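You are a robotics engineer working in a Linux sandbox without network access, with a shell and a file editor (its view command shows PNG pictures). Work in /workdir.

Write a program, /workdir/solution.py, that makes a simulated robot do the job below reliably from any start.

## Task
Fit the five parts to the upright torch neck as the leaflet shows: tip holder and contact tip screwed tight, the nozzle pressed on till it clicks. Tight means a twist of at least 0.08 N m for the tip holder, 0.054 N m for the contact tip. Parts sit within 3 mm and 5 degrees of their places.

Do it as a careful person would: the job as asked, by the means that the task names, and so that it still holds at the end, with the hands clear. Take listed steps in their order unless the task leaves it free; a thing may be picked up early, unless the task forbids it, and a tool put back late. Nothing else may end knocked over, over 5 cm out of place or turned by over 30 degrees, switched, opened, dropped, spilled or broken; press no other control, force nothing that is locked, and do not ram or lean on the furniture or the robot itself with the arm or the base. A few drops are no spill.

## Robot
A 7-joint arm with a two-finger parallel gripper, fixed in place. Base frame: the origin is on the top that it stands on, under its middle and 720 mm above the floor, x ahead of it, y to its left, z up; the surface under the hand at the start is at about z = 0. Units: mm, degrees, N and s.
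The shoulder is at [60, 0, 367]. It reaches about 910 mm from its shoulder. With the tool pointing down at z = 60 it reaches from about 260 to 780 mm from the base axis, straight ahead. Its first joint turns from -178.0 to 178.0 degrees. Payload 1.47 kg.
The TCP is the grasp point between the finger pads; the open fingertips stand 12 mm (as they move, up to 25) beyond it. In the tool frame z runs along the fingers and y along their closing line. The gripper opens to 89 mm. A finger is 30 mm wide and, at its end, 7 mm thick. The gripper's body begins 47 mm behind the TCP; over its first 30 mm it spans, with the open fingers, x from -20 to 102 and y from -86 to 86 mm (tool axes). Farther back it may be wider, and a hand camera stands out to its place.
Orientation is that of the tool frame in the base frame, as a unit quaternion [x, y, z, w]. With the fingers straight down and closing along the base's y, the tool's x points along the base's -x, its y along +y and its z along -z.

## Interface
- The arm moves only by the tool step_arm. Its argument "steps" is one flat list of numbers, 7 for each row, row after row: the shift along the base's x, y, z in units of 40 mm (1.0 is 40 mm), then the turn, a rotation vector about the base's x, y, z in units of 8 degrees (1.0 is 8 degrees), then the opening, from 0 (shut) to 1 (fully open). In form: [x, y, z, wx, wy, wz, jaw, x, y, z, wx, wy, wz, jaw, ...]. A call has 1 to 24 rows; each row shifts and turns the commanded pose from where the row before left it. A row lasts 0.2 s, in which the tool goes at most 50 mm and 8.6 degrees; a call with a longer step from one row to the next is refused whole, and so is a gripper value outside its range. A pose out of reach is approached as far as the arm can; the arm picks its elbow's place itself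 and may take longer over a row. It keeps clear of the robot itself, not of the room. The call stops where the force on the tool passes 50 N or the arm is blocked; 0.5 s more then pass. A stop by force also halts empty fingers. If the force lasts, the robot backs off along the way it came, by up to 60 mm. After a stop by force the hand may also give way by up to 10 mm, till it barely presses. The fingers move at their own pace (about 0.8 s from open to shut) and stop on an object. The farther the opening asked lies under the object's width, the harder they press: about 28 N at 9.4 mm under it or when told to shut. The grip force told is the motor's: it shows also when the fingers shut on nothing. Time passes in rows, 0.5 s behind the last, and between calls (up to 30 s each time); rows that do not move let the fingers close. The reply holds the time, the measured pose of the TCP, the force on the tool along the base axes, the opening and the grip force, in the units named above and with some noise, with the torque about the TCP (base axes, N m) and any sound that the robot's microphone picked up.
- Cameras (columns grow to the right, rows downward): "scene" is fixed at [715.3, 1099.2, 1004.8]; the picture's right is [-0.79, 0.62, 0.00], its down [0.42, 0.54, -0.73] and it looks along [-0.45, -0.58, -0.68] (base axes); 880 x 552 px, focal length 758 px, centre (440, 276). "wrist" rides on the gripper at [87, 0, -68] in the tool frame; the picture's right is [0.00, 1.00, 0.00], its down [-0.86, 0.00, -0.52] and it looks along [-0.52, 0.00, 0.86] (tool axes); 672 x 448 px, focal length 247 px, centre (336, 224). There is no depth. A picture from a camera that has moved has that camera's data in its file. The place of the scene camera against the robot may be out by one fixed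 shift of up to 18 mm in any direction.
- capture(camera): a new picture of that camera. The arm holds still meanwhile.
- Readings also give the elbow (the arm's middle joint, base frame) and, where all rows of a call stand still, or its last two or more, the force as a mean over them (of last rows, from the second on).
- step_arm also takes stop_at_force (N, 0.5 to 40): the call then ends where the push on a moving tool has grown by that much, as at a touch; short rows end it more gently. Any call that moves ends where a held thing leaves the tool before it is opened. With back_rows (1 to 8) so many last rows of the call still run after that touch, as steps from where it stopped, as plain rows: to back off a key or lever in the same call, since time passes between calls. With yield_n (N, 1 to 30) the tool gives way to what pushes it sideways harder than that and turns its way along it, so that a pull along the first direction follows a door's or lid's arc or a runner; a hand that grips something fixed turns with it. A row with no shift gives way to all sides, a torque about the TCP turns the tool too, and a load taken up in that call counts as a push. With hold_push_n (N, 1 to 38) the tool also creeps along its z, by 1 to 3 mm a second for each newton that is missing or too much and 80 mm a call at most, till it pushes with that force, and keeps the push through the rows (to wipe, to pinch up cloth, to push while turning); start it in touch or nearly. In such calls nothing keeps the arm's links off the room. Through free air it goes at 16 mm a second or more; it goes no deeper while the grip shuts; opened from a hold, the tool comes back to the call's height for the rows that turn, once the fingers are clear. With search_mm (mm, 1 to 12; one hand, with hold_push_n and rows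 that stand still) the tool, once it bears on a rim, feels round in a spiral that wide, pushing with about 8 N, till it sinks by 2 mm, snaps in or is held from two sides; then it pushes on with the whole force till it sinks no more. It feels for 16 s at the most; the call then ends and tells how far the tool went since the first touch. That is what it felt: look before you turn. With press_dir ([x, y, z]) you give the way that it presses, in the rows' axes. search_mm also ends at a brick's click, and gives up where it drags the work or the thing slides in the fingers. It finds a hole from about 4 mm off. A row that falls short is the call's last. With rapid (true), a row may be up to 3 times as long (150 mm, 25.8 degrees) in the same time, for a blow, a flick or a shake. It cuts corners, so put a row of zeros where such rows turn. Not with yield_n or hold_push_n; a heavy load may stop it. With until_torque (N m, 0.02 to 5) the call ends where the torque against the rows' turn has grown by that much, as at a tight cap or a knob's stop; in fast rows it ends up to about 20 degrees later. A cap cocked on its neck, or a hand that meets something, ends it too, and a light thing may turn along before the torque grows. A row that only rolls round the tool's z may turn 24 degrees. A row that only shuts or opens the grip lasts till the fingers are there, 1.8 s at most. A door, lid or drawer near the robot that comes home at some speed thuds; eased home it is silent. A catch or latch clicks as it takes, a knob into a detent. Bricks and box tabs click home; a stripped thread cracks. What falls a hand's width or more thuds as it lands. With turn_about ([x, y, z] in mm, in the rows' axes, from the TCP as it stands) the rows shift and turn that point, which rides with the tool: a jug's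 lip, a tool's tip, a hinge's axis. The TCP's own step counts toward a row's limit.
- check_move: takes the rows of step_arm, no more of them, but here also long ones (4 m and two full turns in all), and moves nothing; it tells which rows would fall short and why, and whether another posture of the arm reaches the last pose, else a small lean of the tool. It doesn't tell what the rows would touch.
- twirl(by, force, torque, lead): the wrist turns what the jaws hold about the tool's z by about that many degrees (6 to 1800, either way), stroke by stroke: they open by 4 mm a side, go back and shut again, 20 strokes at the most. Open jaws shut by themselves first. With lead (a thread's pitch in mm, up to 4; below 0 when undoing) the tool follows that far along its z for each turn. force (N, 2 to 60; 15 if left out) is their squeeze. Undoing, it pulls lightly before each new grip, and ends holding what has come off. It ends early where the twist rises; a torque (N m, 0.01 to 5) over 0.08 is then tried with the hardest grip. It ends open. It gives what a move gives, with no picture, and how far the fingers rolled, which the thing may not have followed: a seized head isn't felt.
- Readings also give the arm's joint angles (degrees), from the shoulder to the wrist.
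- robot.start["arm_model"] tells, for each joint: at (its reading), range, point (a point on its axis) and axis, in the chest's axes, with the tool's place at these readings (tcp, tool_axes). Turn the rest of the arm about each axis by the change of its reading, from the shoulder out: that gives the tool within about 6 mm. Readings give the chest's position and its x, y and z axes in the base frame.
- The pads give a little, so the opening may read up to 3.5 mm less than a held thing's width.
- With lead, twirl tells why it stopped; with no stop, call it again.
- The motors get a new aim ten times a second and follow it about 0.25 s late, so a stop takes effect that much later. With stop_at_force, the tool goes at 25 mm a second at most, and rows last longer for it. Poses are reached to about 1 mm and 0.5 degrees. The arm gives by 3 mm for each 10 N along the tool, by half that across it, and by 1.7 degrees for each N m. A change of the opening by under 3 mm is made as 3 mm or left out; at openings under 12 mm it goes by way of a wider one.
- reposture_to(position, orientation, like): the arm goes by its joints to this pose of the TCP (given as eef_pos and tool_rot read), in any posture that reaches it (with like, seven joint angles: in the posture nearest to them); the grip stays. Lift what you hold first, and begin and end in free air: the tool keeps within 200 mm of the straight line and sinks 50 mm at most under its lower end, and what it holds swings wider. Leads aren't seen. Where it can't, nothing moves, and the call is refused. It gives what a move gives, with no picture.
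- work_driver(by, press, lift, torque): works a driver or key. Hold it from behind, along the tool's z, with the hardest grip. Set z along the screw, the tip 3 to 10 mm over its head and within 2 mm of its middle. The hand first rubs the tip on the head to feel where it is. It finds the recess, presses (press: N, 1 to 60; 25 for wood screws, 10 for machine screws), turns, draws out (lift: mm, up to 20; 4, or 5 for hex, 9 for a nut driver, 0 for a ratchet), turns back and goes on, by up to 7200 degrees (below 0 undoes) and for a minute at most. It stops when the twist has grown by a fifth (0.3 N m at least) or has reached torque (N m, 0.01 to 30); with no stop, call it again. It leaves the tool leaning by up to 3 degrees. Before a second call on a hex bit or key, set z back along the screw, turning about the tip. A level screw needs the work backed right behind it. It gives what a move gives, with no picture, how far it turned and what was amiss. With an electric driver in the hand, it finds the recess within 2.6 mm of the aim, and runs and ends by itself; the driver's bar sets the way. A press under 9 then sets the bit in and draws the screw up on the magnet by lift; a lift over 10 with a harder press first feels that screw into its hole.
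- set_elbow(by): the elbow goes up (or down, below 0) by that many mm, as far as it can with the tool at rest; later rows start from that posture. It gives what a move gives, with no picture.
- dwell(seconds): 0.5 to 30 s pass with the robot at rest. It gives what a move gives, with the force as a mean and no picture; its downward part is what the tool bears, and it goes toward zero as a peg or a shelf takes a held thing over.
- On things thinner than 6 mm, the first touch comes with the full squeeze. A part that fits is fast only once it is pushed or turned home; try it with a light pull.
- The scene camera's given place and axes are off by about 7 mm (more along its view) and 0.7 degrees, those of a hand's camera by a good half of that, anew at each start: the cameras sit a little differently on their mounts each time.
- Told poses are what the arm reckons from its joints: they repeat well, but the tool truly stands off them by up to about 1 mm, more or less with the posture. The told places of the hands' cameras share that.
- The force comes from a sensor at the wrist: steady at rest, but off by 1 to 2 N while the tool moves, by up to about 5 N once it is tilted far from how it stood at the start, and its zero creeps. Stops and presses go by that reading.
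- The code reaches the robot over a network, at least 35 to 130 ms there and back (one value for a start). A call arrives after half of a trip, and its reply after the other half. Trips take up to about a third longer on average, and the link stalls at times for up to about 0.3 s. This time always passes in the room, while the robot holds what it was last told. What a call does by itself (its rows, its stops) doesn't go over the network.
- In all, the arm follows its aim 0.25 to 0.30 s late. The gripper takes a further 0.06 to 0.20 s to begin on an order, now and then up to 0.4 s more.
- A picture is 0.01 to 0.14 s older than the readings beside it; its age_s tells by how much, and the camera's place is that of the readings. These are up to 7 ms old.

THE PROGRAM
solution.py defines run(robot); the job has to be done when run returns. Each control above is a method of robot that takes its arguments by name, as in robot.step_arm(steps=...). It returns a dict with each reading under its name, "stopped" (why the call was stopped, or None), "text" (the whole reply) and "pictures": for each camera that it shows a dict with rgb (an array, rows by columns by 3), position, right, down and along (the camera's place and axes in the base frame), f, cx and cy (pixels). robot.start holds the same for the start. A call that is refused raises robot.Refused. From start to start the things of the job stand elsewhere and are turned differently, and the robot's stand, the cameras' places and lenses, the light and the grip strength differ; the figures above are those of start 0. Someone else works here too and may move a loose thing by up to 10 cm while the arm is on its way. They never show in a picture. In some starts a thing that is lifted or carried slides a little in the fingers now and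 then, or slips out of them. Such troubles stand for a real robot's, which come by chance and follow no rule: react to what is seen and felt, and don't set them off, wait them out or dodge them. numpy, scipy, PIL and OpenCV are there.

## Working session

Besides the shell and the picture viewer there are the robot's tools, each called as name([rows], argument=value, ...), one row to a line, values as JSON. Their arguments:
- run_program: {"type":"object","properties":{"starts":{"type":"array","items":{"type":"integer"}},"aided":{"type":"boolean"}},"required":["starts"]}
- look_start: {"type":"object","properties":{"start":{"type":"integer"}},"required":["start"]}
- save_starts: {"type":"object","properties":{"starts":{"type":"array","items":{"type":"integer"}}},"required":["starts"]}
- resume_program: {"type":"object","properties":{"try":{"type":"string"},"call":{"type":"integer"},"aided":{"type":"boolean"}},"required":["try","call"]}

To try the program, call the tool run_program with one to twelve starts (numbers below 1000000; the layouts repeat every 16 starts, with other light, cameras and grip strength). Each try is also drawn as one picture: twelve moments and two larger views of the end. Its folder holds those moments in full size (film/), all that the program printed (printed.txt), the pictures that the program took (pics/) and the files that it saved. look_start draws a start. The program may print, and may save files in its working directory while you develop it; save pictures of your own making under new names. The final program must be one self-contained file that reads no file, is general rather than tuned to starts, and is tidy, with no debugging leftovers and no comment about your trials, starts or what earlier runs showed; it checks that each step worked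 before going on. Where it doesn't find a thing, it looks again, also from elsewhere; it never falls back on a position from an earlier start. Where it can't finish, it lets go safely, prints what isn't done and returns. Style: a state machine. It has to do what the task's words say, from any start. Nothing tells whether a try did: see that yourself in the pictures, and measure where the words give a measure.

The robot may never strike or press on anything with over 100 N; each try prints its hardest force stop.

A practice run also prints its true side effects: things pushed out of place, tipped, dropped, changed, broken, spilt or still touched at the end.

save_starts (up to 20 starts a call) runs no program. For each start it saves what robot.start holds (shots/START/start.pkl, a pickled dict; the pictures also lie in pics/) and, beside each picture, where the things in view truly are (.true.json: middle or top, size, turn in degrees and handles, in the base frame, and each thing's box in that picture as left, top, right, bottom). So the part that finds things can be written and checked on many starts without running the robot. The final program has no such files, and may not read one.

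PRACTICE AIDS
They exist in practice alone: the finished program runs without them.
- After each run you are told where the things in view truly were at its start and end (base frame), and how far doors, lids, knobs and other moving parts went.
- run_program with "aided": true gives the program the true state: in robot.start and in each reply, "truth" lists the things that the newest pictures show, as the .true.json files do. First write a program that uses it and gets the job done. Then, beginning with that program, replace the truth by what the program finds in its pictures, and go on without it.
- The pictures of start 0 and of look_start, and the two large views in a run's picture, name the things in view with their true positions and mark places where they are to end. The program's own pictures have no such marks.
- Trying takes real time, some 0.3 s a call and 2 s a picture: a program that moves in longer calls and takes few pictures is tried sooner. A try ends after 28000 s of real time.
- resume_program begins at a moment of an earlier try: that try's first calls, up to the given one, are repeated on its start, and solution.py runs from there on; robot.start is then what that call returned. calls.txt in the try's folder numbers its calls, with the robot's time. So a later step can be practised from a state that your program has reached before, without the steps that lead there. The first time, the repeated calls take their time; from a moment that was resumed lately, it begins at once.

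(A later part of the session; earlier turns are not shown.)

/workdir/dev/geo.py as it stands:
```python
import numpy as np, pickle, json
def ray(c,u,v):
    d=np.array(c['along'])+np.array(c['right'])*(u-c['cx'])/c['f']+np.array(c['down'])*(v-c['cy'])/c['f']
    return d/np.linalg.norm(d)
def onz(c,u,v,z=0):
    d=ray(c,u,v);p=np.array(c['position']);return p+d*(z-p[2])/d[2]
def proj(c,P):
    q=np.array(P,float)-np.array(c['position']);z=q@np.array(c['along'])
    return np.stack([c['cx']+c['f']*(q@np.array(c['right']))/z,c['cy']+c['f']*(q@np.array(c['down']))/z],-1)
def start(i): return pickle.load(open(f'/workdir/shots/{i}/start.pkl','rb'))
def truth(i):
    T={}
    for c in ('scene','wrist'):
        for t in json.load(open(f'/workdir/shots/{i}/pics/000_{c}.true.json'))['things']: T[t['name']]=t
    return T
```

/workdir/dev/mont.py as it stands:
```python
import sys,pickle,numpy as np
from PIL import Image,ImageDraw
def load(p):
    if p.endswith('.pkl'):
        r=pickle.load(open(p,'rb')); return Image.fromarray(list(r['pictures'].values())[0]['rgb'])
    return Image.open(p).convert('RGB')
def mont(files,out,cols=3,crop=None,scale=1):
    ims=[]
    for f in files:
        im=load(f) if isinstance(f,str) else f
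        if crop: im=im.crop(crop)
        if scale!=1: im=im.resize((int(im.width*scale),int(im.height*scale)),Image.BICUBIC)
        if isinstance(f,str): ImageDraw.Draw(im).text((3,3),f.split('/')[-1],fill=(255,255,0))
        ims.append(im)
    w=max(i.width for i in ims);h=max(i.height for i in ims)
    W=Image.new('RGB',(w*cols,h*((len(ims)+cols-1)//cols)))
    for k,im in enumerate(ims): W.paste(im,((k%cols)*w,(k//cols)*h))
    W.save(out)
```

```bash
cd /workdir/dev; head -32 ../runs/005_start0/printed.txt | cut -c1-190; python3 -c "
from mont import *
d='../runs/005_start0/'
mont([d+n+'.pkl' for n in 'cal260_-135 cal260_45 cal150_-45 leaf1 leaf2 leaf3'.split()],'/tmp/a.png')
mont([d+n+'.pkl' for n in 'tip1 tip2 noz1 noz2 hold1 diff1 ring1 cal150_45'.split()],'/tmp/b.png',4,crop=(256,170,416,330),scale=3.2)
"
```

```text
swing [ 77.  -2.   0. 131.   0.  51. 135.] t 5.7 [155.2, 420.7, 260.0] e [ 0.2 -0.3  0. ] [-0.15  0.21 -0.03] F [0.0, 0.2, 0.0] M [-0.02, 0.0, 0.01] w 88.9 0.0 [ 67  -2  10 131   1  51 134] 
 t 6.9 [155.1, 420.8, 260.2] e [ 0.1 -0.2  0.2] [ 0.01  0.26 -0.03] F [0.1, 0.2, 0.1] M [-0.03, 0.03, 0.01] w 88.9 0.2 [ 67  -2  10 131   1  51 134]  ['mean force: [0.18, 0.18, 0.0]']
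swing [ 77.  -2.   1. 131.   0.  51.  45.] t 9.6 [154.8, 420.9, 259.8] e [-0.2 -0.1 -0.2] [-0.3  -0.21 -0.02] F [0.2, 0.4, 0.0] M [-0.05, 0.03, 0.01] w 88.9 0.1 [ 67  -2  10 131   0  51  45]
 t 10.9 [154.8, 420.9, 259.8] e [-0.2 -0.1 -0.2] [-0.3  -0.21 -0.13] F [0.3, 0.2, 0.0] M [-0.02, 0.04, 0.0] w 88.9 0.0 [ 67  -2  10 131   0  51  45]  ['mean force: [0.29, 0.26, -0.02]']
swing [ 77.  -2.   1. 131.   0.  51. -45.] t 13.6 [154.4, 421.0, 260.2] e [-0.6  0.   0.2] [-0.06 -0.1   0.23] F [0.2, 0.5, 0.0] M [-0.08, 0.04, 0.0] w 88.9 0.1 [ 67  -2  10 131   0  51 -46]
 t 14.9 [154.4, 421.0, 260.2] e [-0.6  0.   0.2] [-0.06 -0.1   0.07] F [0.3, 0.4, 0.1] M [-0.06, 0.05, 0.01] w 88.9 0.0 [ 67  -2  10 131   0  51 -45]  ['mean force: [0.32, 0.34, 0.03]']
swing [  77.   -2.   -0.  131.   -0.   51. -135.] t 17.6 [154.2, 421.1, 260.1] e [-0.8  0.1  0.1] [ 0.17 -0.19 -0.02] F [0.4, -0.1, -0.1] M [0.02, 0.06, 0.0] w 88.9 0.0 [  67   -2   10  132 
 t 18.9 [154.3, 421.1, 260.1] e [-0.7  0.1  0.1] [ 0.06 -0.22 -0.13] F [0.5, -0.1, 0.1] M [0.02, 0.08, 0.0] w 88.9 0.1 [  67   -2   10  131    0   51 -135]  ['mean force: [0.41, -0.14, -0.03
swing [  77.   11.    0.  137.   -0.   32. -135.] t 20.2 [155.1, 421.0, 150.1] e [0.1 0.  0.1] [-0.21  0.3  -0.13] F [0.7, 0.3, -0.1] M [-0.03, 0.11, 0.0] w 88.9 0.0 [  73   11    4  137   -
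 t 21.5 [155.0, 421.2, 149.9] e [ 0.   0.2 -0.1] [ 0.05  0.25 -0.13] F [0.7, 0.2, -0.3] M [-0.03, 0.1, 0.0] w 88.9 0.1 [  73   11    4  137   -1   32 -134]  ['mean force: [0.7, 0.26, -0.21]'
swing [ 76.  11.   1. 137.  -0.  32. -45.] t 24.2 [155.0, 421.2, 149.7] e [ 0.   0.2 -0.3] [ 0.26 -0.01 -0.18] F [0.5, 0.3, -0.1] M [-0.04, 0.08, 0.01] w 88.9 0.1 [ 76  11   1 137   0  32 -4
 t 25.4 [155.0, 421.2, 149.6] e [ 0.   0.2 -0.4] [ 0.26 -0.01 -0.08] F [0.6, 0.1, 0.0] M [-0.01, 0.1, 0.01] w 88.9 0.1 [ 76  11   1 137   0  32 -45]  ['mean force: [0.56, 0.17, -0.02]']
swing [ 76.  11.   1. 137.  -0.  32.  45.] t 28.1 [155.1, 421.5, 150.2] e [0.1 0.5 0.2] [ 0.17 -0.19 -0.02] F [0.4, 0.0, 0.0] M [0.0, 0.07, 0.01] w 88.9 0.0 [ 76  11   2 137  -1  32  46]  
 t 29.4 [155.3, 421.3, 149.9] e [ 0.3  0.3 -0.1] [ 0.03 -0.11  0.13] F [0.5, -0.1, 0.0] M [0.01, 0.08, 0.01] w 88.9 0.0 [ 76  11   2 137  -1  32  46]  ['mean force: [0.46, 0.02, 0.03]']
swing [ 77.  11.  -0. 137.   0.  32. 135.] t 32.1 [155.5, 421.3, 149.8] e [ 0.5  0.3 -0.2] [-0.06 -0.1  -0.18] F [0.4, 0.2, -0.2] M [-0.03, 0.06, 0.0] w 88.9 0.1 [ 80  11  -3 137   1  32 135
 t 33.4 [155.4, 421.3, 149.7] e [ 0.4  0.3 -0.3] [ 0.05 -0.16 -0.03] F [0.4, 0.3, -0.2] M [-0.04, 0.07, 0.01] w 88.9 0.0 [ 80  11  -3 137   1  32 134]  ['mean force: [0.34, 0.22, -0.1]']
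 t 34.7 [154.5, 420.8, 200.4] e [-0.5 -0.2  0.4] [ 0.15 -0.21 -0.03] F [0.8, 0.3, -0.3] M [-0.03, 0.13, 0.01] w 88.9 0.0 [ 80   4  -3 135   0  41 135]  
 t 36.1 [154.7, 420.8, 200.0] e [-0.3 -0.2  0. ] [ 0.05 -0.16 -0.03] F [0.7, 0.3, -0.2] M [-0.03, 0.12, 0.01] w 88.9 0.1 [ 80   4  -3 135   0  41 135]  ['mean force: [0.77, 0.26, -0.2]']
swing [ 94.  21.   0. 112.  -0.  47. -22.] t 40.0 [25.1, 532.1, 199.6] e [ 0.1  0.1 -0.4] [0.   0.   0.15] F [0.4, 0.4, 0.1] M [-0.06, 0.06, 0.0] w 88.9 0.0 [ 91  21   3 112  -2  47 -21]  
 t 41.9 [24.4, 531.9, 40.1] e [-0.6 -0.1  0.1] [ 0.    0.   -0.01] F [0.3, 0.6, -0.1] M [-0.09, 0.04, 0.0] w 88.9 0.0 [ 92  41   2 112  -3  27 -20]  ['mean force: [0.33, 0.51, -0.52]']
swing [  94.   21.    0.  112.   -0.   47. -112.] t 46.0 [25.1, 531.7, 200.1] e [ 0.1 -0.3  0.1] [0.11 0.03 0.02] F [0.7, 0.2, -0.3] M [-0.04, 0.11, 0.01] w 88.9 0.0 [  90   21    4  112   -
 t 47.9 [24.9, 531.5, 70.3] e [-0.1 -0.5  0.3] [0.11 0.03 0.02] F [-0.1, 0.3, 0.0] M [-0.05, -0.02, 0.01] w 88.9 0.0 [  91   36    3  113   -3   30 -110]  ['mean force: [0.17, 0.5, -0.4]']
swing [ 89.  25.   0. 106.  -0.  49. 117.] t 54.8 [72.0, 557.1, 199.8] e [ 0.   0.1 -0.2] [0.03 0.11 0.12] F [0.3, 0.2, -0.4] M [-0.04, 0.05, 0.0] w 88.9 0.0 [ 89  25   0 106   0  49 116]  
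 t 56.6 [72.1, 556.9, 59.6] e [ 0.1 -0.1 -0.4] [0.14 0.08 0.23] F [0.4, 0.3, 0.0] M [-0.04, 0.06, 0.01] w 88.9 0.0 [ 89  41   0 107   0  32 116]  ['mean force: [0.29, 0.51, -0.5]']
swing [ 89.  25.  -0. 106.   0.  49.  27.] t 60.9 [71.7, 557.2, 199.6] e [-0.3  0.2 -0.4] [-0.06  0.1   0.1 ] F [0.5, 0.1, -0.3] M [-0.03, 0.07, 0.0] w 88.9 0.0 [ 87  25   2 106  -1  50  27]
 t 62.8 [71.8, 556.6, 59.6] e [-0.2 -0.4 -0.4] [-0.06  0.1   0.01] F [0.5, 0.4, 0.0] M [-0.06, 0.08, 0.0] w 88.9 0.0 [ 87  41   2 106  -2  33  28]  ['mean force: [0.12, 0.53, -0.38]']
swing [ 92.   6.  -0. 133.   0.  41. -12.] t 66.0 [49.3, 442.0, 199.7] e [ 0.3  0.  -0.3] [ 0.41 -0.03  0.07] F [0.2, 0.4, 0.1] M [-0.07, 0.04, 0.0] w 88.9 0.1 [ 87   6   4 133  -1  41 -11] 
 t 67.8 [49.5, 441.6, 45.0] e [ 0.5 -0.4  0. ] [-0.07 -0.09 -0.09] F [0.2, 0.4, -0.1] M [-0.05, 0.04, 0.0] w 88.9 0.0 [ 90  30   2 133  -2  17 -10]  ['mean force: [0.09, 0.8, -0.49]']
swing [ 87.  -2.   0. 145.  47.  43.  60.] t 71.6 [0.1, 389.7, 199.4] e [ 0.1 -0.3 -0.6] [-0.11  0.04 -0.19] F [0.7, -0.2, -0.3] M [0.01, 0.13, 0.0] w 88.9 0.0 [ 81  -2   6 145  47  43  60] 
 t 71.6 [0.1, 389.7, 199.4] e [ 0.1 -0.3 -0.6] [-0.11  0.04 -0.19] F [0.7, -0.2, -0.3] M [0.01, 0.13, 0.0] w 88.9 0.0 [ 81  -2   6 145  47  43  60]  
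swing [ 71.  24.  -1. 106.   0.  49.  70.] t 78.3 [245.3, 523.4, 199.9] e [ 0.3  0.4 -0.1] [-0.11  0.    0.11] F [0.3, -0.2, -0.5] M [0.03, 0.06, 0.0] w 88.9 0.0 [ 70  25   0 106   0  49  70
 t 80.1 [244.8, 523.1, 44.8] e [-0.2  0.1 -0.2] [0.   0.   0.11] F [0.4, 0.3, -0.3] M [-0.05, 0.06, 0.0] w 88.9 0.0 [ 70  43   1 107  -1  31  71]  ['mean force: [0.41, 0.55, -0.69]']
```

View /tmp/a.png

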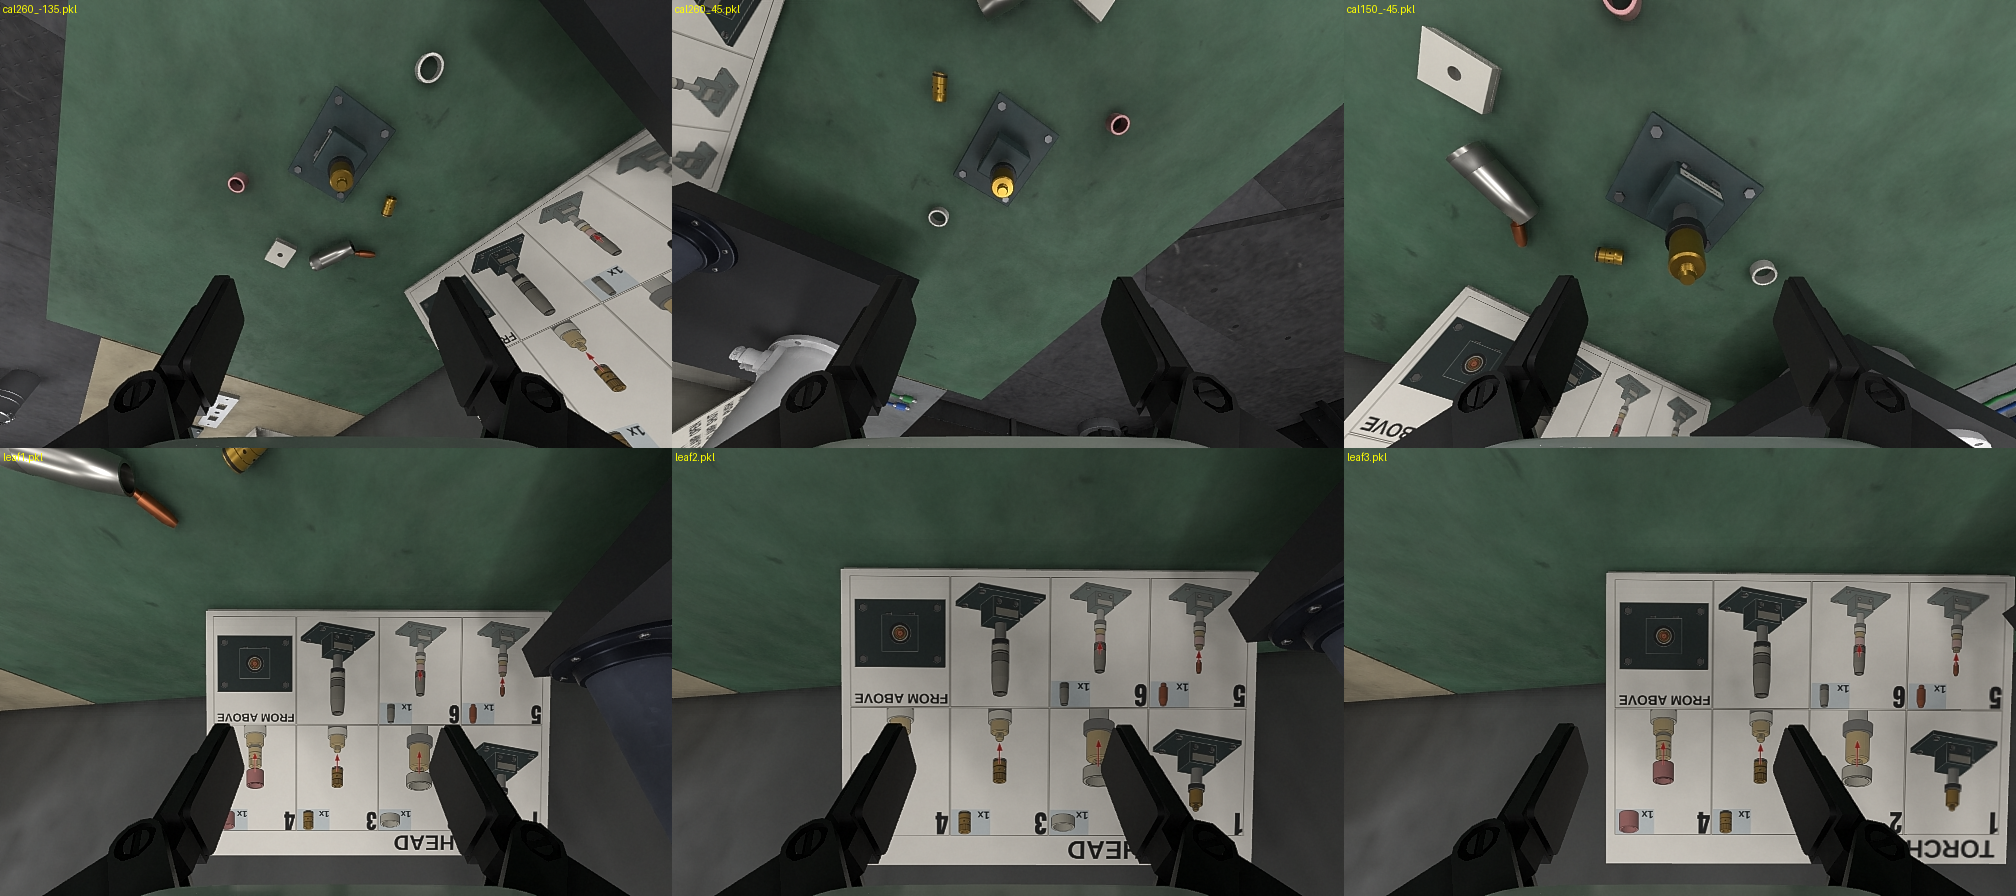

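View /tmp/b.png

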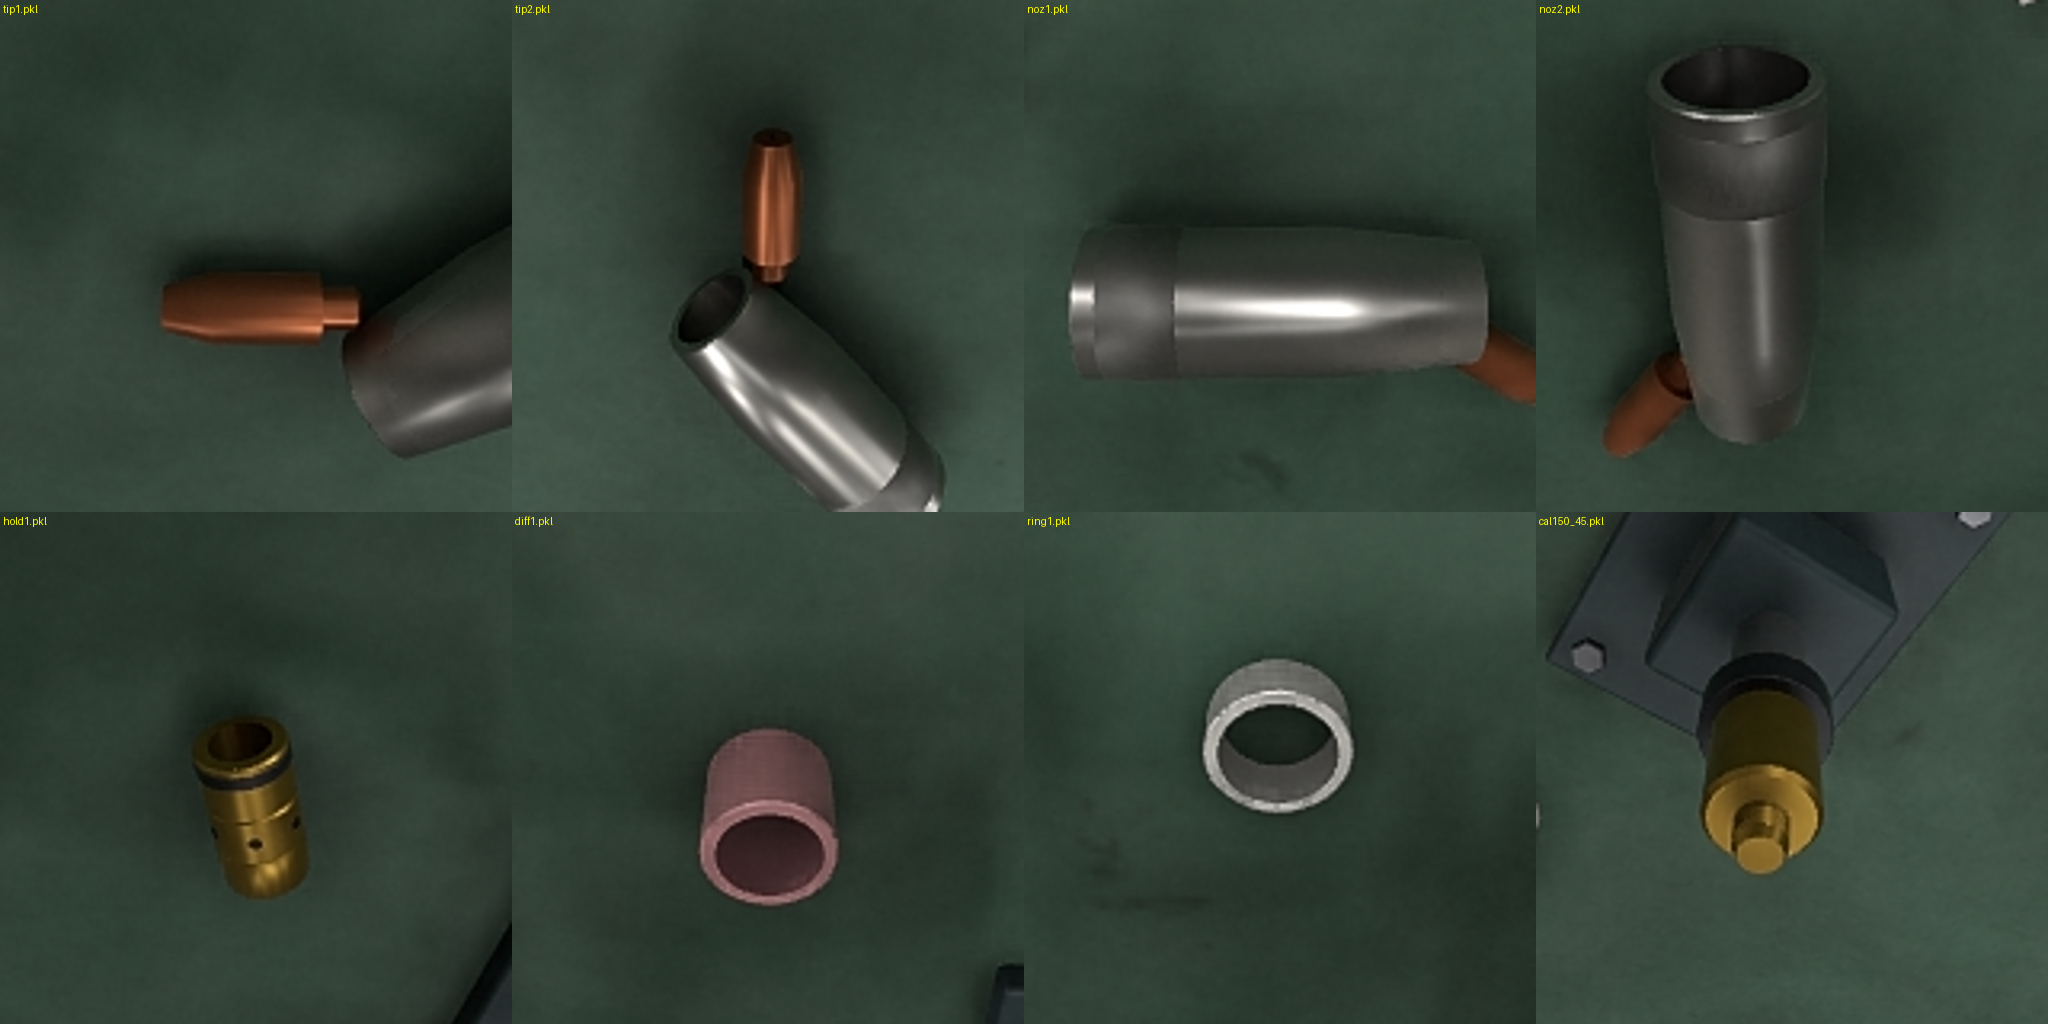

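```bash
cd /workdir/dev; cat > t1.py <<'E'
from mont import *
from geo import *
import cv2
d='../runs/005_start0/'
load(d+'leaf3.pkl').rotate(180).crop((0,30,420,330)).resize((1680,1200),Image.LANCZOS).save('/tmp/a.png')
ims=[]
g=np.arange(-250,250,1.0);X,Y=np.meshgrid(g+155,g+421)
for n in 'cal260_-135 cal260_-45 cal260_45 cal260_135 cal150_-45 cal150_135'.split():
    c=pickle.load(open(d+n+'.pkl','rb'))['pictures']['wrist']
    uv=proj(c,np.stack([X,Y,0*X],-1)).astype(np.float32)
    L=np.log(c['rgb'].astype(np.float32).mean(2)+4)
    W=cv2.remap(L,uv[...,0],uv[...,1],cv2.INTER_LINEAR)
    H=cv2.GaussianBlur(W,(0,0),1.5)-cv2.GaussianBlur(W,(0,0),6)
    ims.append(Image.fromarray(np.clip(128+H*2500,0,255).astype(np.uint8)).convert('RGB'))
mont(ims,'/tmp/b.png',3,scale=1.3)
E
python3 t1.py
```

```text
(no output)
```

View /tmp/a.png

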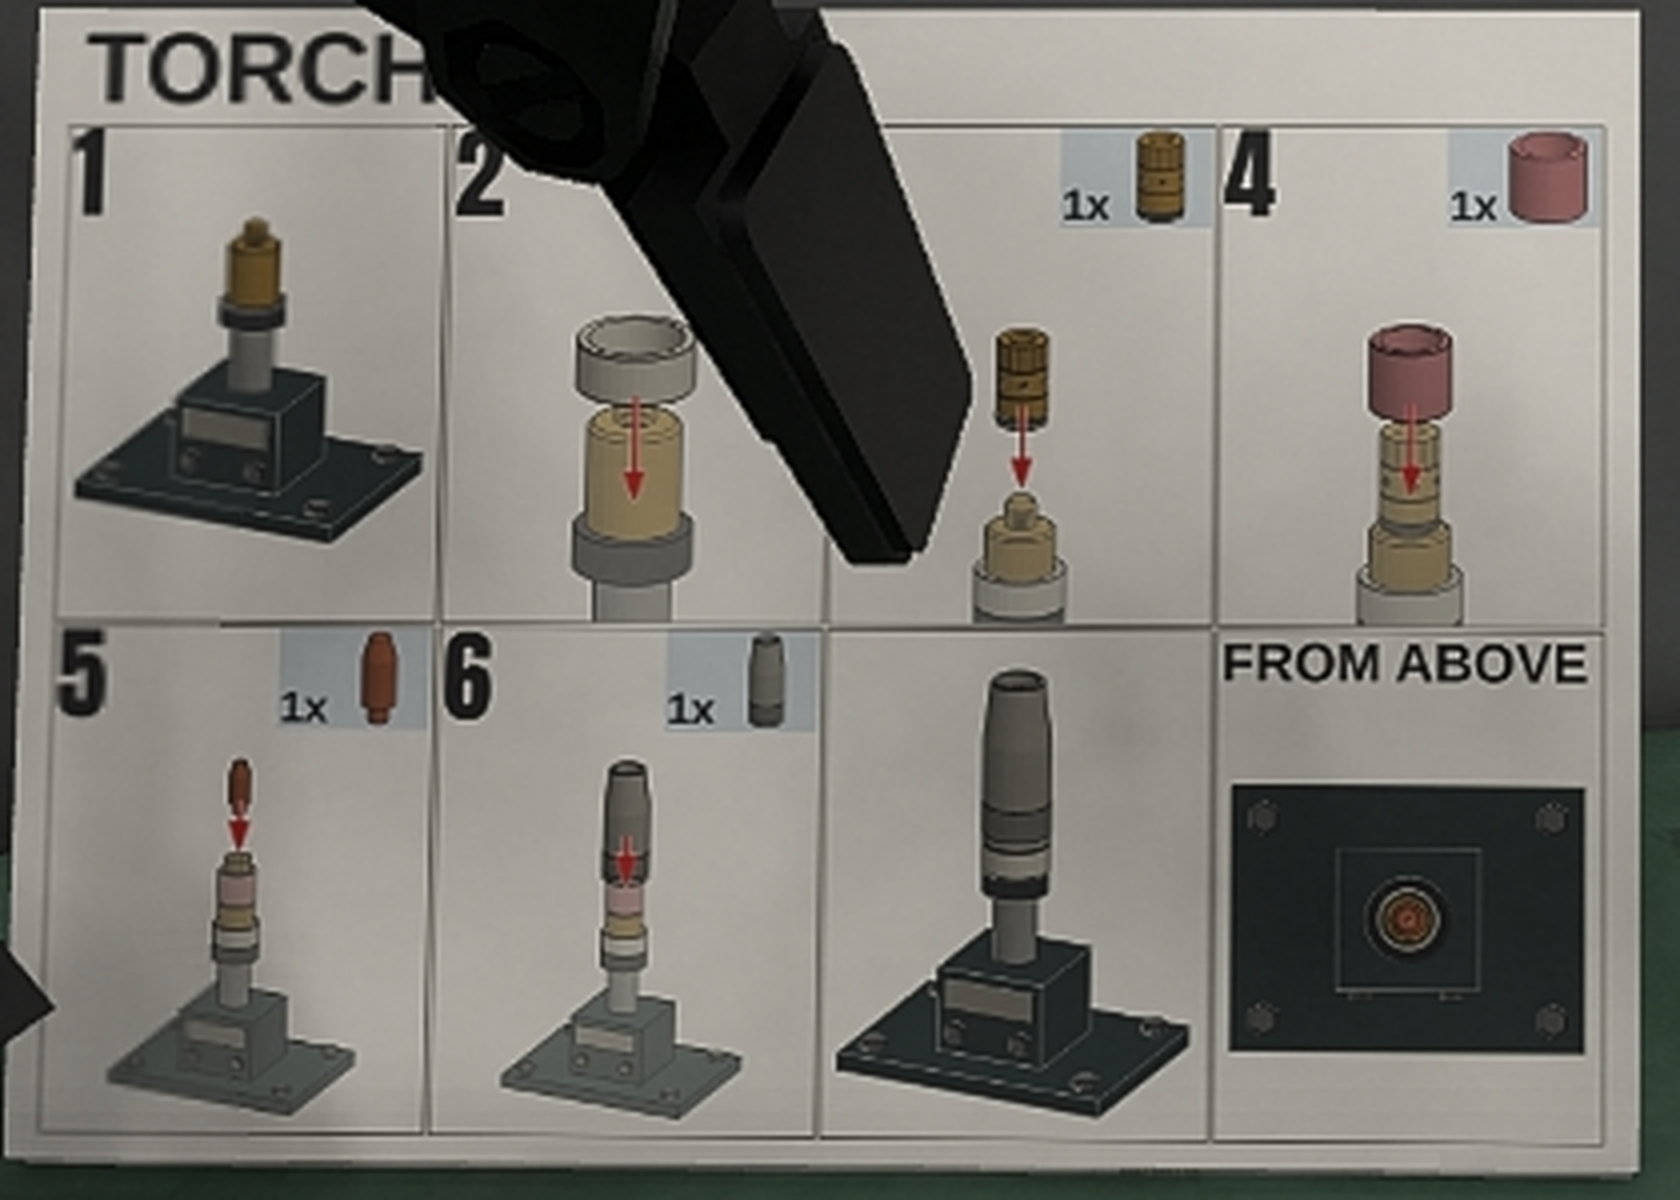

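View /tmp/b.png

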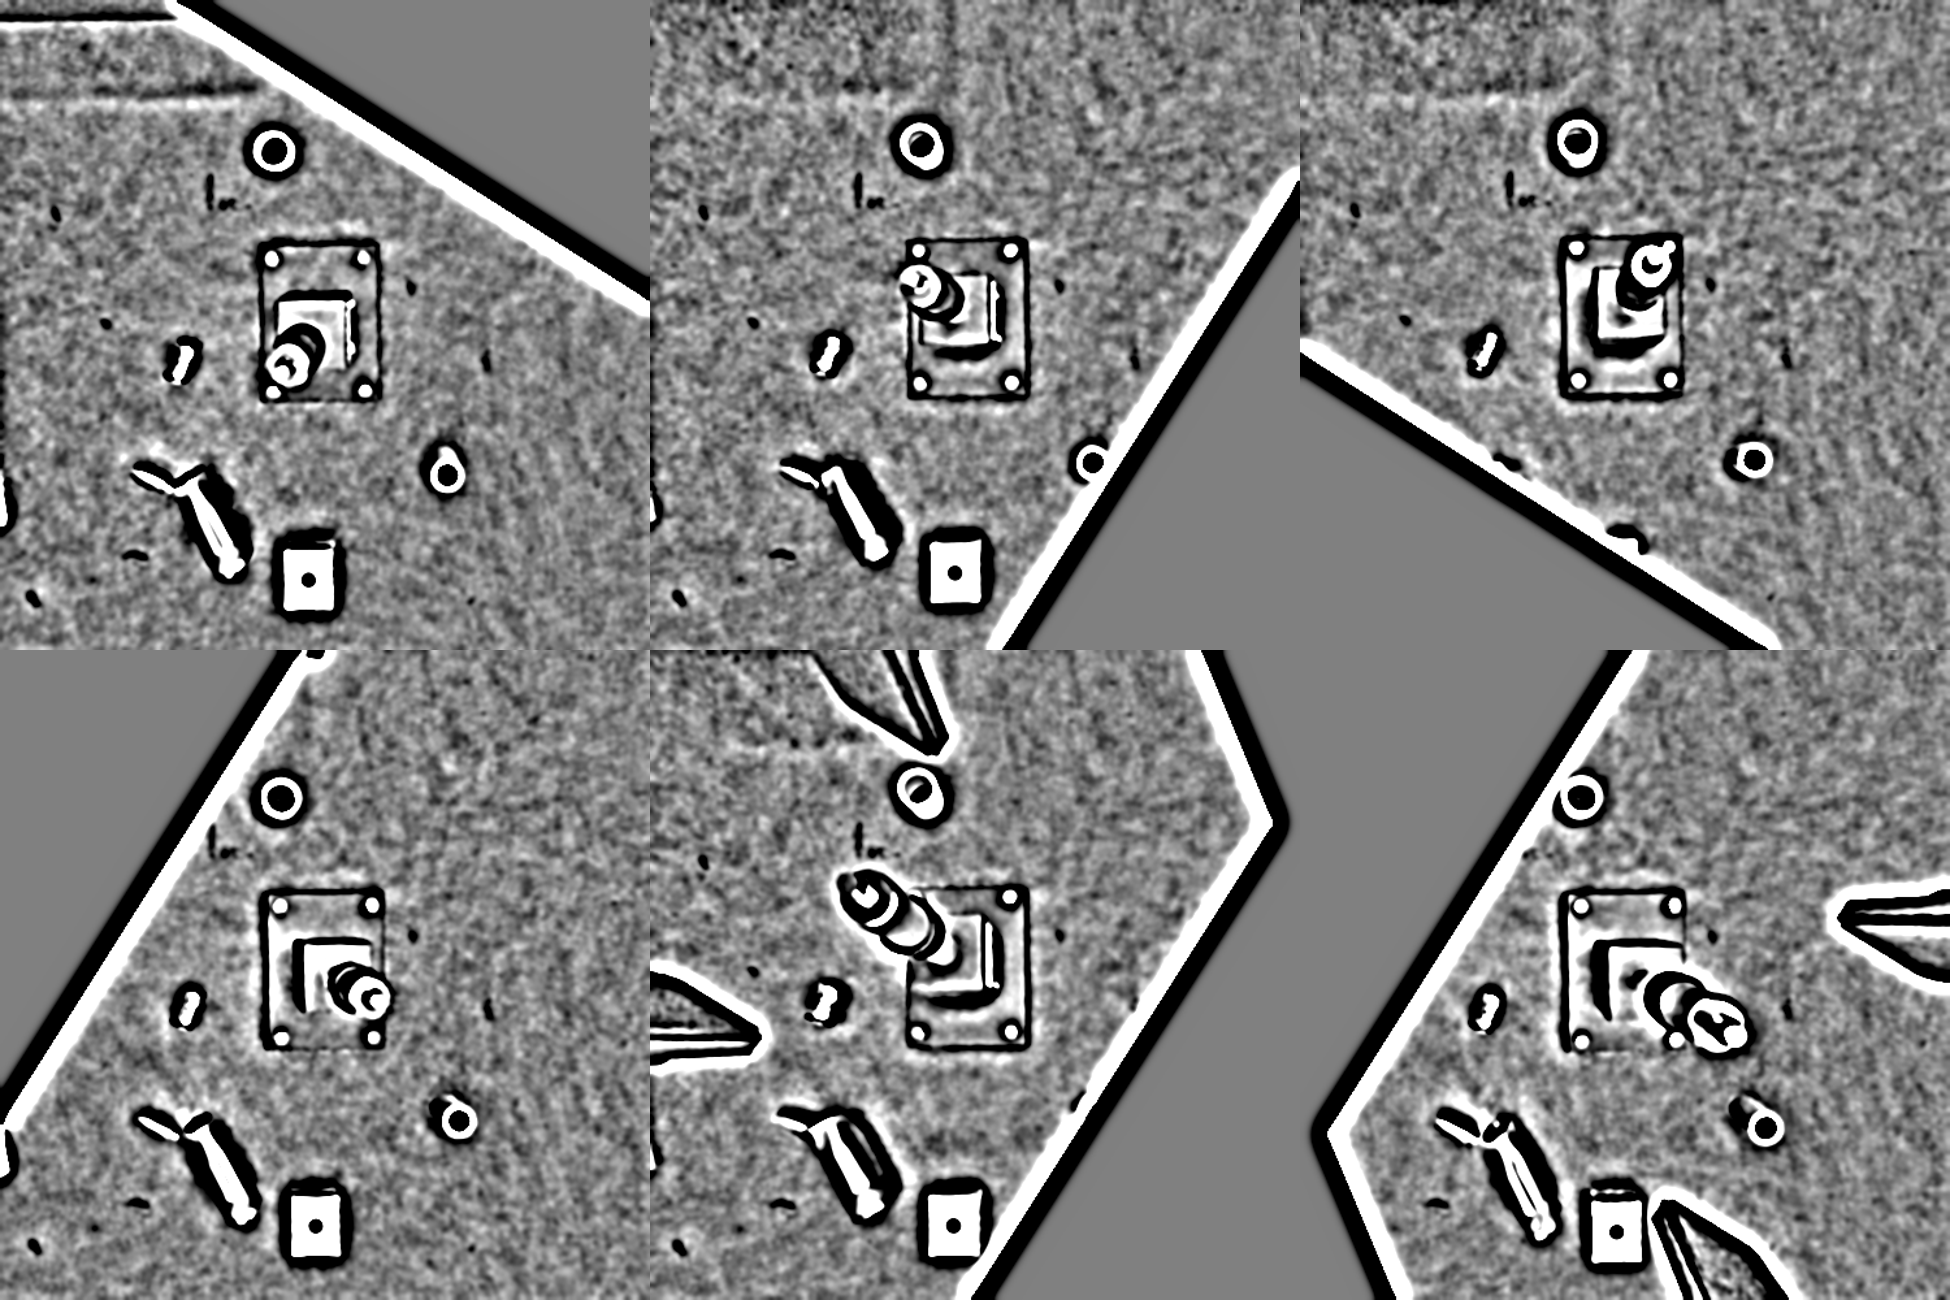

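```bash
cd /workdir/dev; cat > vis1.py <<'E'
import numpy as np, cv2, pickle, time
from scipy.spatial.transform import Rotation as Rot
from scipy.optimize import least_squares
np.set_printoptions(precision=2,suppress=True,linewidth=200)
def blur(a,s): return cv2.GaussianBlur(a,(0,0),s)
class View:
    def __init__(s,pic,fix=None):
        s.rgb=pic['rgb'].astype(np.float32);s.f=pic['f'];s.c=np.array([pic['cx'],pic['cy']])-.5
        s.p0=np.array(pic['position'],float);s.R0=Rot.from_matrix(np.array([pic['right'],pic['down'],pic['along']]).T).as_matrix()
        s.set(np.zeros(6) if fix is None else fix)
        L=np.log(blur(s.rgb,.7)+4);a=L[...,0]-L[...,1];b=L[...,2]-L[...,1]
        g=(a<-.17)&(b<-.08)&(s.rgb[...,1]>40)
        s.a=a-np.median(a[g]);s.b=b-np.median(b[g]);s.l=L[...,1]-np.median(L[...,1][g])
        s.bench=(abs(blur(s.a,1))<.11)&(abs(blur(s.b,1))<.09)
    def set(s,fix):
        s.p=s.p0+s.R0@fix[:3];s.R=s.R0@Rot.from_rotvec(np.radians(fix[3:])).as_matrix()
    def project(s,P):
        q=(P-s.p)@s.R;return s.c+s.f*q[...,:2]/np.maximum(q[...,2:],1)
    def rays(s,uv):
        uv=np.asarray(uv,float);return np.concatenate([(uv-s.c)/s.f,np.ones(uv.shape[:-1]+(1,))],-1)@s.R.T
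    def lift(s,uv,z=0):
        d=s.rays(uv);return s.p+d*((z-s.p[2])/d[...,2:])
def sample(img,uv,border=0):
    uv=uv.astype(np.float32);return cv2.remap(img,uv[...,0],uv[...,1],cv2.INTER_LINEAR,borderValue=border)
def calibrate(views,centre,verbose=False):
    fix=np.zeros(6);g=np.arange(-260,260,1.);X,Y=np.meshgrid(g+centre[0],g+centre[1]);G=np.stack([X,Y,0*X],-1)
    for reach in (22,4,3):
        maps=[]
        for v in views:
            v.set(fix);uv=v.project(G)
            m=(sample(cv2.erode(v.bench.astype(np.float32),np.ones((5,5))),uv)>.99).astype(np.float32)
            m=cv2.erode(m,np.ones((7,7)))
            W=sample(np.log(v.rgb.mean(2)+4),uv)*m
            H=(blur(W,1.2)/(blur(m,1.2)+1e-6)-blur(W,5)/(blur(m,5)+1e-6))*m
            maps.append((np.clip(H,-.05,.05),m))
        M=[];h=24
        for i in range(len(views)):
            for j in range(i):
                A,ma=maps[i];B,mb=maps[j];both=cv2.blur(ma*mb,(2*h+1,2*h+1));U=[]
                for y in range(h+reach,520-h-reach,32):
                    for x in range(h+reach,520-h-reach,32):
                        if both[y,x]<.85:continue
                        r=cv2.matchTemplate(B[y-h-reach:y+h+reach+1,x-h-reach:x+h+reach+1],A[y-h:y+h+1,x-h:x+h+1],cv2.TM_CCOEFF_NORMED)
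                        _,top,_,(k,l)=cv2.minMaxLoc(r)
                        if top<.35 or min(k,l)==0 or max(k,l)==2*reach:continue
                        dx=k-reach+.5*(r[l,k-1]-r[l,k+1])/(r[l,k-1]+r[l,k+1]-2*top);dy=l-reach+.5*(r[l-1,k]-r[l+1,k])/(r[l-1,k]+r[l+1,k]-2*top)
                        U.append(np.r_[views[i].project(G[y,x]),views[j].project(G[y,x]+[dx,dy,0]),top])
                if U:M.append((i,j,np.array(U)))
        def res(f):
            for v in views:v.set(f)
            return np.concatenate([(views[i].lift(U[:,:2])-views[j].lift(U[:,2:4]))[:,:2].ravel() for i,j,U in M]+[f/[30,30,30,3,3,3]])
        r=least_squares(res,fix,loss='soft_l1',f_scale=1.);r=least_squares(res,r.x,loss='cauchy',f_scale=.5);fix=r.x
        e=res(fix)
        if verbose:print(fix,len(e)//2,np.median(abs(e)),np.median(np.concatenate([U[:,4] for _,_,U in M])))
    return fix
def load(p,fix=None): return View(list(pickle.load(open(p,'rb'))['pictures'].values())[0],fix)
E
cat > t2.py <<'E'
from vis1 import *
d='../runs/005_start0/'
V=[load(d+f'cal{h}_{k}.pkl') for h in (260,150) for k in (-135,-45,45,135)]
for S in (V,V[:4],V[4:],[V[i] for i in (0,2,5,7)],[V[i] for i in (1,3,4,6)]):
    t=time.time();f=calibrate(S,(155,421),True);print(time.time()-t)
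    v=V[5];v.set(f);print('  axis point', v.lift([336,260],107),v.lift([336,240],0))
E
python3 t2.py
```

```text
[-2.16 -1.21 -1.19  0.02  0.59 -0.68] 1912 0.15043315834182636 0.8076974749565125
[-2.17 -1.23 -1.18  0.02  0.59 -0.67] 2151 0.14045697923606326 0.8083359003067017
[-2.09 -1.23 -1.18  0.02  0.56 -0.63] 2149 0.13937924040465077 0.8090866208076477
2.9998068809509277
  axis point [152.05 421.01 107.  ] [101.69 387.38   0.  ]
[  1.7  -16.12  50.13   0.01  -0.87   1.75] 487 0.1316377875196224 0.806112140417099
[  2.48 -16.25  50.81   0.01  -1.19   2.26] 448 0.11973952792699549 0.8309316635131836
[  1.99 -16.95  53.14   0.01  -0.99   1.94] 439 0.12149570409809485 0.8328827023506165
0.8276517391204834
  axis point [178.1  436.73 107.  ] [120.08 402.32   0.  ]
[ -1.37 -12.95  72.6   -0.     0.54  -0.59] 325 0.13622135315436878 0.8044790923595428
[ -0.96 -13.94  78.63  -0.01   0.34  -0.22] 138 0.1369584236982604 0.8466522693634033
[ -1.11 -12.57  70.11  -0.01   0.39  -0.31] 122 0.14681821039425813 0.8567124605178833
0.5691766738891602
  axis point [175.45 436.33 107.  ] [117.75 398.37   0.  ]
[-6.21 -1.02 -1.03  0.02  1.94 -2.93] 386 0.13608710867612217 0.8096153736114502
[-5.93 -1.07 -1.04  0.02  1.83 -2.73] 440 0.13444139353526907 0.8031982183456421
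[-5.82 -1.08 -1.04  0.02  1.8  -2.68] 435 0.12983879597749137 0.804206907749176
0.7751598358154297
  axis point [152.09 420.93 107.  ] [103.17 385.22   0.  ]
[-0.58 -1.3  -1.28  0.01  0.07  0.19] 393 0.14869439241255122 0.7824762165546417
[-1.14 -1.29 -1.26  0.01  0.26 -0.12] 448 0.13670958182090942 0.7946250438690186
[-1.28 -1.29 -1.27  0.01  0.3  -0.2 ] 451 0.1353266243651774 0.7947606444358826
0.7539329528808594
  axis point [152.09 421.01 107.  ] [101.43 387.81   0.  ]
```

```bash
cd /workdir/dev; cat >> vis1.py <<'E'
def mask_of(v,name):
    a,b,l=v.a,v.b,v.l
    if name=='brass': m=(b<-.25)&(a>.1)&(a<.33-.45*b)&(a<.62)
    elif name=='copper': m=(a>.42)&(b<.02)&(a>.33-.45*b)|(a>.62)&(b<.02)
    elif name=='pink': m=(a>.38)&(b>.04)
    elif name=='grey': m=(a>.12)&(a<.37)&(b>.02)&(b<.24)
    return m
def outline(v,m):
    m=m.astype(np.uint8);cs=cv2.findContours(m,cv2.RETR_EXTERNAL,cv2.CHAIN_APPROX_NONE)[0]
    P=np.concatenate([c[:,0] for c in cs]);f=np.zeros(m.shape,np.float32);cv2.drawContours(f,cs,-1,1,-1)
    gy,gx=np.gradient(blur(f,1.5));n=-np.stack([gx[P[:,1],P[:,0]],gy[P[:,1],P[:,0]]],-1);n/=np.linalg.norm(n,axis=1,keepdims=True)+1e-9
    t=np.arange(-2.5,3.01,.25);S=sample(blur(np.sqrt(v.rgb),.5),P[:,None]+t[:,None]*n[:,None])
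    g=np.linalg.norm(S[:,4:]-S[:,:-4],axis=2)*np.exp(-(t[2:-2]-.25)**2/8);w=np.maximum(g-.7*g.max(1,keepdims=True),0)+1e-9
    return P+n*((w*t[2:-2]).sum(1)/w.sum(1))[:,None],n
def poly_sdf(prof,s,r):
    P=np.array([(prof[0][0],-99)]+list(prof)+[(prof[-1][0],-99)],float);d=np.full(s.shape,1e9)
    for A,B in zip(P[:-1],P[1:]):
        e=B-A;t=np.clip(((s-A[0])*e[0]+(r-A[1])*e[1])/(e@e+1e-9),0,1);d=np.minimum(d,(s-A[0]-t*e[0])**2+(r-A[1]-t*e[1])**2)
    ins=(s>P[0,0])&(s<P[-1,0])&(r<np.interp(s,P[1:-1,0],P[1:-1,1]))
    return np.sqrt(d)*np.where(ins,-1,1)
def miss(prof,o,u,p,d):
    L=prof[-1][0]-prof[0][0];mid=o+u*(prof[-1][0]+prof[0][0])/2;t=((mid-p)*d).sum(1)[:,None]
    for span in (L/2+10,L/30+1):
        t=t+np.linspace(-span,span,33);X=p[:,None]-o+t[...,None]*d[:,None];s=X@u;r=np.sqrt(np.maximum((X*X).sum(2)-s*s,0))
        D=poly_sdf(prof,s,r);k=D.argmin(1)[:,None];t=np.take_along_axis(t,k,1)
    return D.min(1)
def blob_at(v,m,P):
    n,lab,st,cen=cv2.connectedComponentsWithStats(cv2.morphologyEx(m.astype(np.uint8),cv2.MORPH_CLOSE,np.ones((3,3))))
    uv=v.project(np.array(P,float));k=1+np.argmin(np.linalg.norm(cen[1:]-uv,axis=1)+1000*(st[1:,4]<40));return lab==k
E
cat > t3.py <<'E'
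from vis1 import *
from mont import mont,Image
d='../runs/005_start0/'
fix=np.array([-2.09,-1.23,-1.18,0.02,0.56,-0.63])
V=[load(d+f'cal{h}_{k}.pkl') for h in (260,150) for k in (-135,-45,45,135)]+[load(d+n+'.pkl') for n in ('tip1','noz1','noz2','diff1','ring1','hold1','tip2')]
fix=calibrate(V,(155,421),True);print(fix)
def rays(views,col,P,close=0):
    p=[];D=[];E=[]
    for v in views:
        m=mask_of(v,col)
        if close:m=cv2.morphologyEx(m.astype(np.uint8),cv2.MORPH_CLOSE,np.ones((close,close)))
        e,n=outline(v,blob_at(v,m,P));r=v.rays(e);D.append(r/np.linalg.norm(r,axis=1,keepdims=True));p.append(np.tile(v.p,(len(e),1)));E.append(e)
    return np.concatenate(p),np.concatenate(D),E
ims=[]
def draw(views,E,res):
    k=0
    for v,e in zip(views,E):
        c=e.mean(0).astype(int);h=int(max(40,np.ptp(e,axis=0).max()/2+8));z=200/h
        im=cv2.resize(cv2.getRectSubPix(v.rgb,(2*h,2*h),(c[0]-.5,c[1]-.5)),(400,400),interpolation=cv2.INTER_CUBIC).clip(0,255).astype(np.uint8)
        for q,r in zip(e,res[k:]): cv2.circle(im,tuple(np.round((q-c+h+.5)*z-.5).astype(int).tolist()),1,(0,255,255) if abs(r)<.3 else (255,0,0) if r>0 else (0,0,255),-1)
        k+=len(e);ims.append(Image.fromarray(im))
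Z=np.array([0,0,1.])
S=V[4:8]+[load('../runs/004_start0/neckside.pkl',fix)]
p,D,E=rays(S,'brass',[152,421,95])
f=lambda x:miss([(x[2],x[3]),(x[4]-1,x[3]),(x[4],x[3]-1),(x[4]+.01,x[5]),(x[6]-1,x[5]),(x[6],x[5]-.8)],np.r_[x[:2],0],Z,p,D)
r=least_squares(f,[152,421,76,11,104,4.7,113],loss='cauchy',f_scale=.3,diff_step=1e-4);print('neck',r.x,np.median(abs(r.fun)));draw(S,E,r.fun)
for name,col,P,R,H,S in (('ring','grey',[119,285,6],14,12,[V[12],V[5],V[6]]),('diff','pink',[245,523,10],11,20,[V[11],V[4],V[7]])):
    p,D,E=rays(S,col,P);f=lambda x:miss([(x[4],x[2]),(x[3],x[2])],np.r_[x[:2],0],Z,p,D)
    r=least_squares(f,[P[0],P[1],R,H,.1],loss='cauchy',f_scale=.3,diff_step=1e-3);print(name,r.x,np.median(abs(r.fun)));draw(S[:2],E[:2],r.fun)
def U(a):return np.array([np.cos(np.radians(a)),np.sin(np.radians(a)),0])
S=[V[8],V[14]];p,D,E=rays(S,'copper',[25,532,6])
f=lambda x:miss([(0,x[4]),(x[5],x[4]),(x[5]+.01,x[6]),(x[7],x[6]),(x[8],x[9])],x[:3],U(x[3]),p,D)
r=least_squares(f,[40,539,6,206,3.5,6,6,24,33,4],loss='cauchy',f_scale=.3,diff_step=1e-4);print('tip',r.x,np.median(abs(r.fun)));draw(S,E,r.fun)
S=[V[9],V[10]];p,D,E=rays(S,'grey',[64,562,14])
f=lambda x:miss([(0,x[4]-1),(1,x[4]),(x[5],x[4]),(x[6],x[7])],x[:3],U(x[3]),p,D)
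r=least_squares(f,[80,594,14,243,14,45,72,11],loss='cauchy',f_scale=.3,diff_step=1e-4);print('noz',r.x,np.median(abs(r.fun)));draw(S,E,r.fun)
S=[V[13],load('../runs/004_start0/holder.pkl',fix)];p,D,E=rays(S,'brass',[49,442,8],7)
f=lambda x:miss([(0,x[4]-.5),(.5,x[4]),(x[5]-.5,x[4]),(x[5],x[4]-.5)],x[:3],U(x[3]),p,D)
r=least_squares(f,[44,455,8,293,8,28],loss='cauchy',f_scale=.3,diff_step=1e-4);print('hold',r.x,np.median(abs(r.fun)));draw(S,E,r.fun)
mont(ims,'/tmp/a.png',5)
E
python3 t3.py
```

```text
[-1.85 -1.25 -0.79  0.03  0.45 -0.42] 3397 0.20547123094644348 0.7732157111167908
[-1.9  -1.3  -0.76  0.02  0.46 -0.42] 3773 0.18897729087009196 0.7773665189743042
[-1.9  -1.3  -0.75  0.02  0.46 -0.42] 3760 0.18907576933501957 0.778382420539856
[-1.9  -1.3  -0.75  0.02  0.46 -0.42]
neck [151.6  416.37  84.9   10.82 110.09   4.04 120.59] 0.26340097686006025
ring [118.82 286.8   13.97  12.06   0.16] 72.1286050205807
diff [244.79 524.98  10.9   19.51  -0.1 ] 0.11583539349980931
tip [ 39.43 540.03   5.6  205.57   3.51   6.41   5.71  22.99  32.72   3.37] 0.20122331847598457
noz [ 79.01 596.4   13.64 243.84  12.6   46.01  72.87  10.59] 0.3556264220612668
hold [ 42.77 456.47   8.63 292.65   7.66  28.35] 0.34391612999100024
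```

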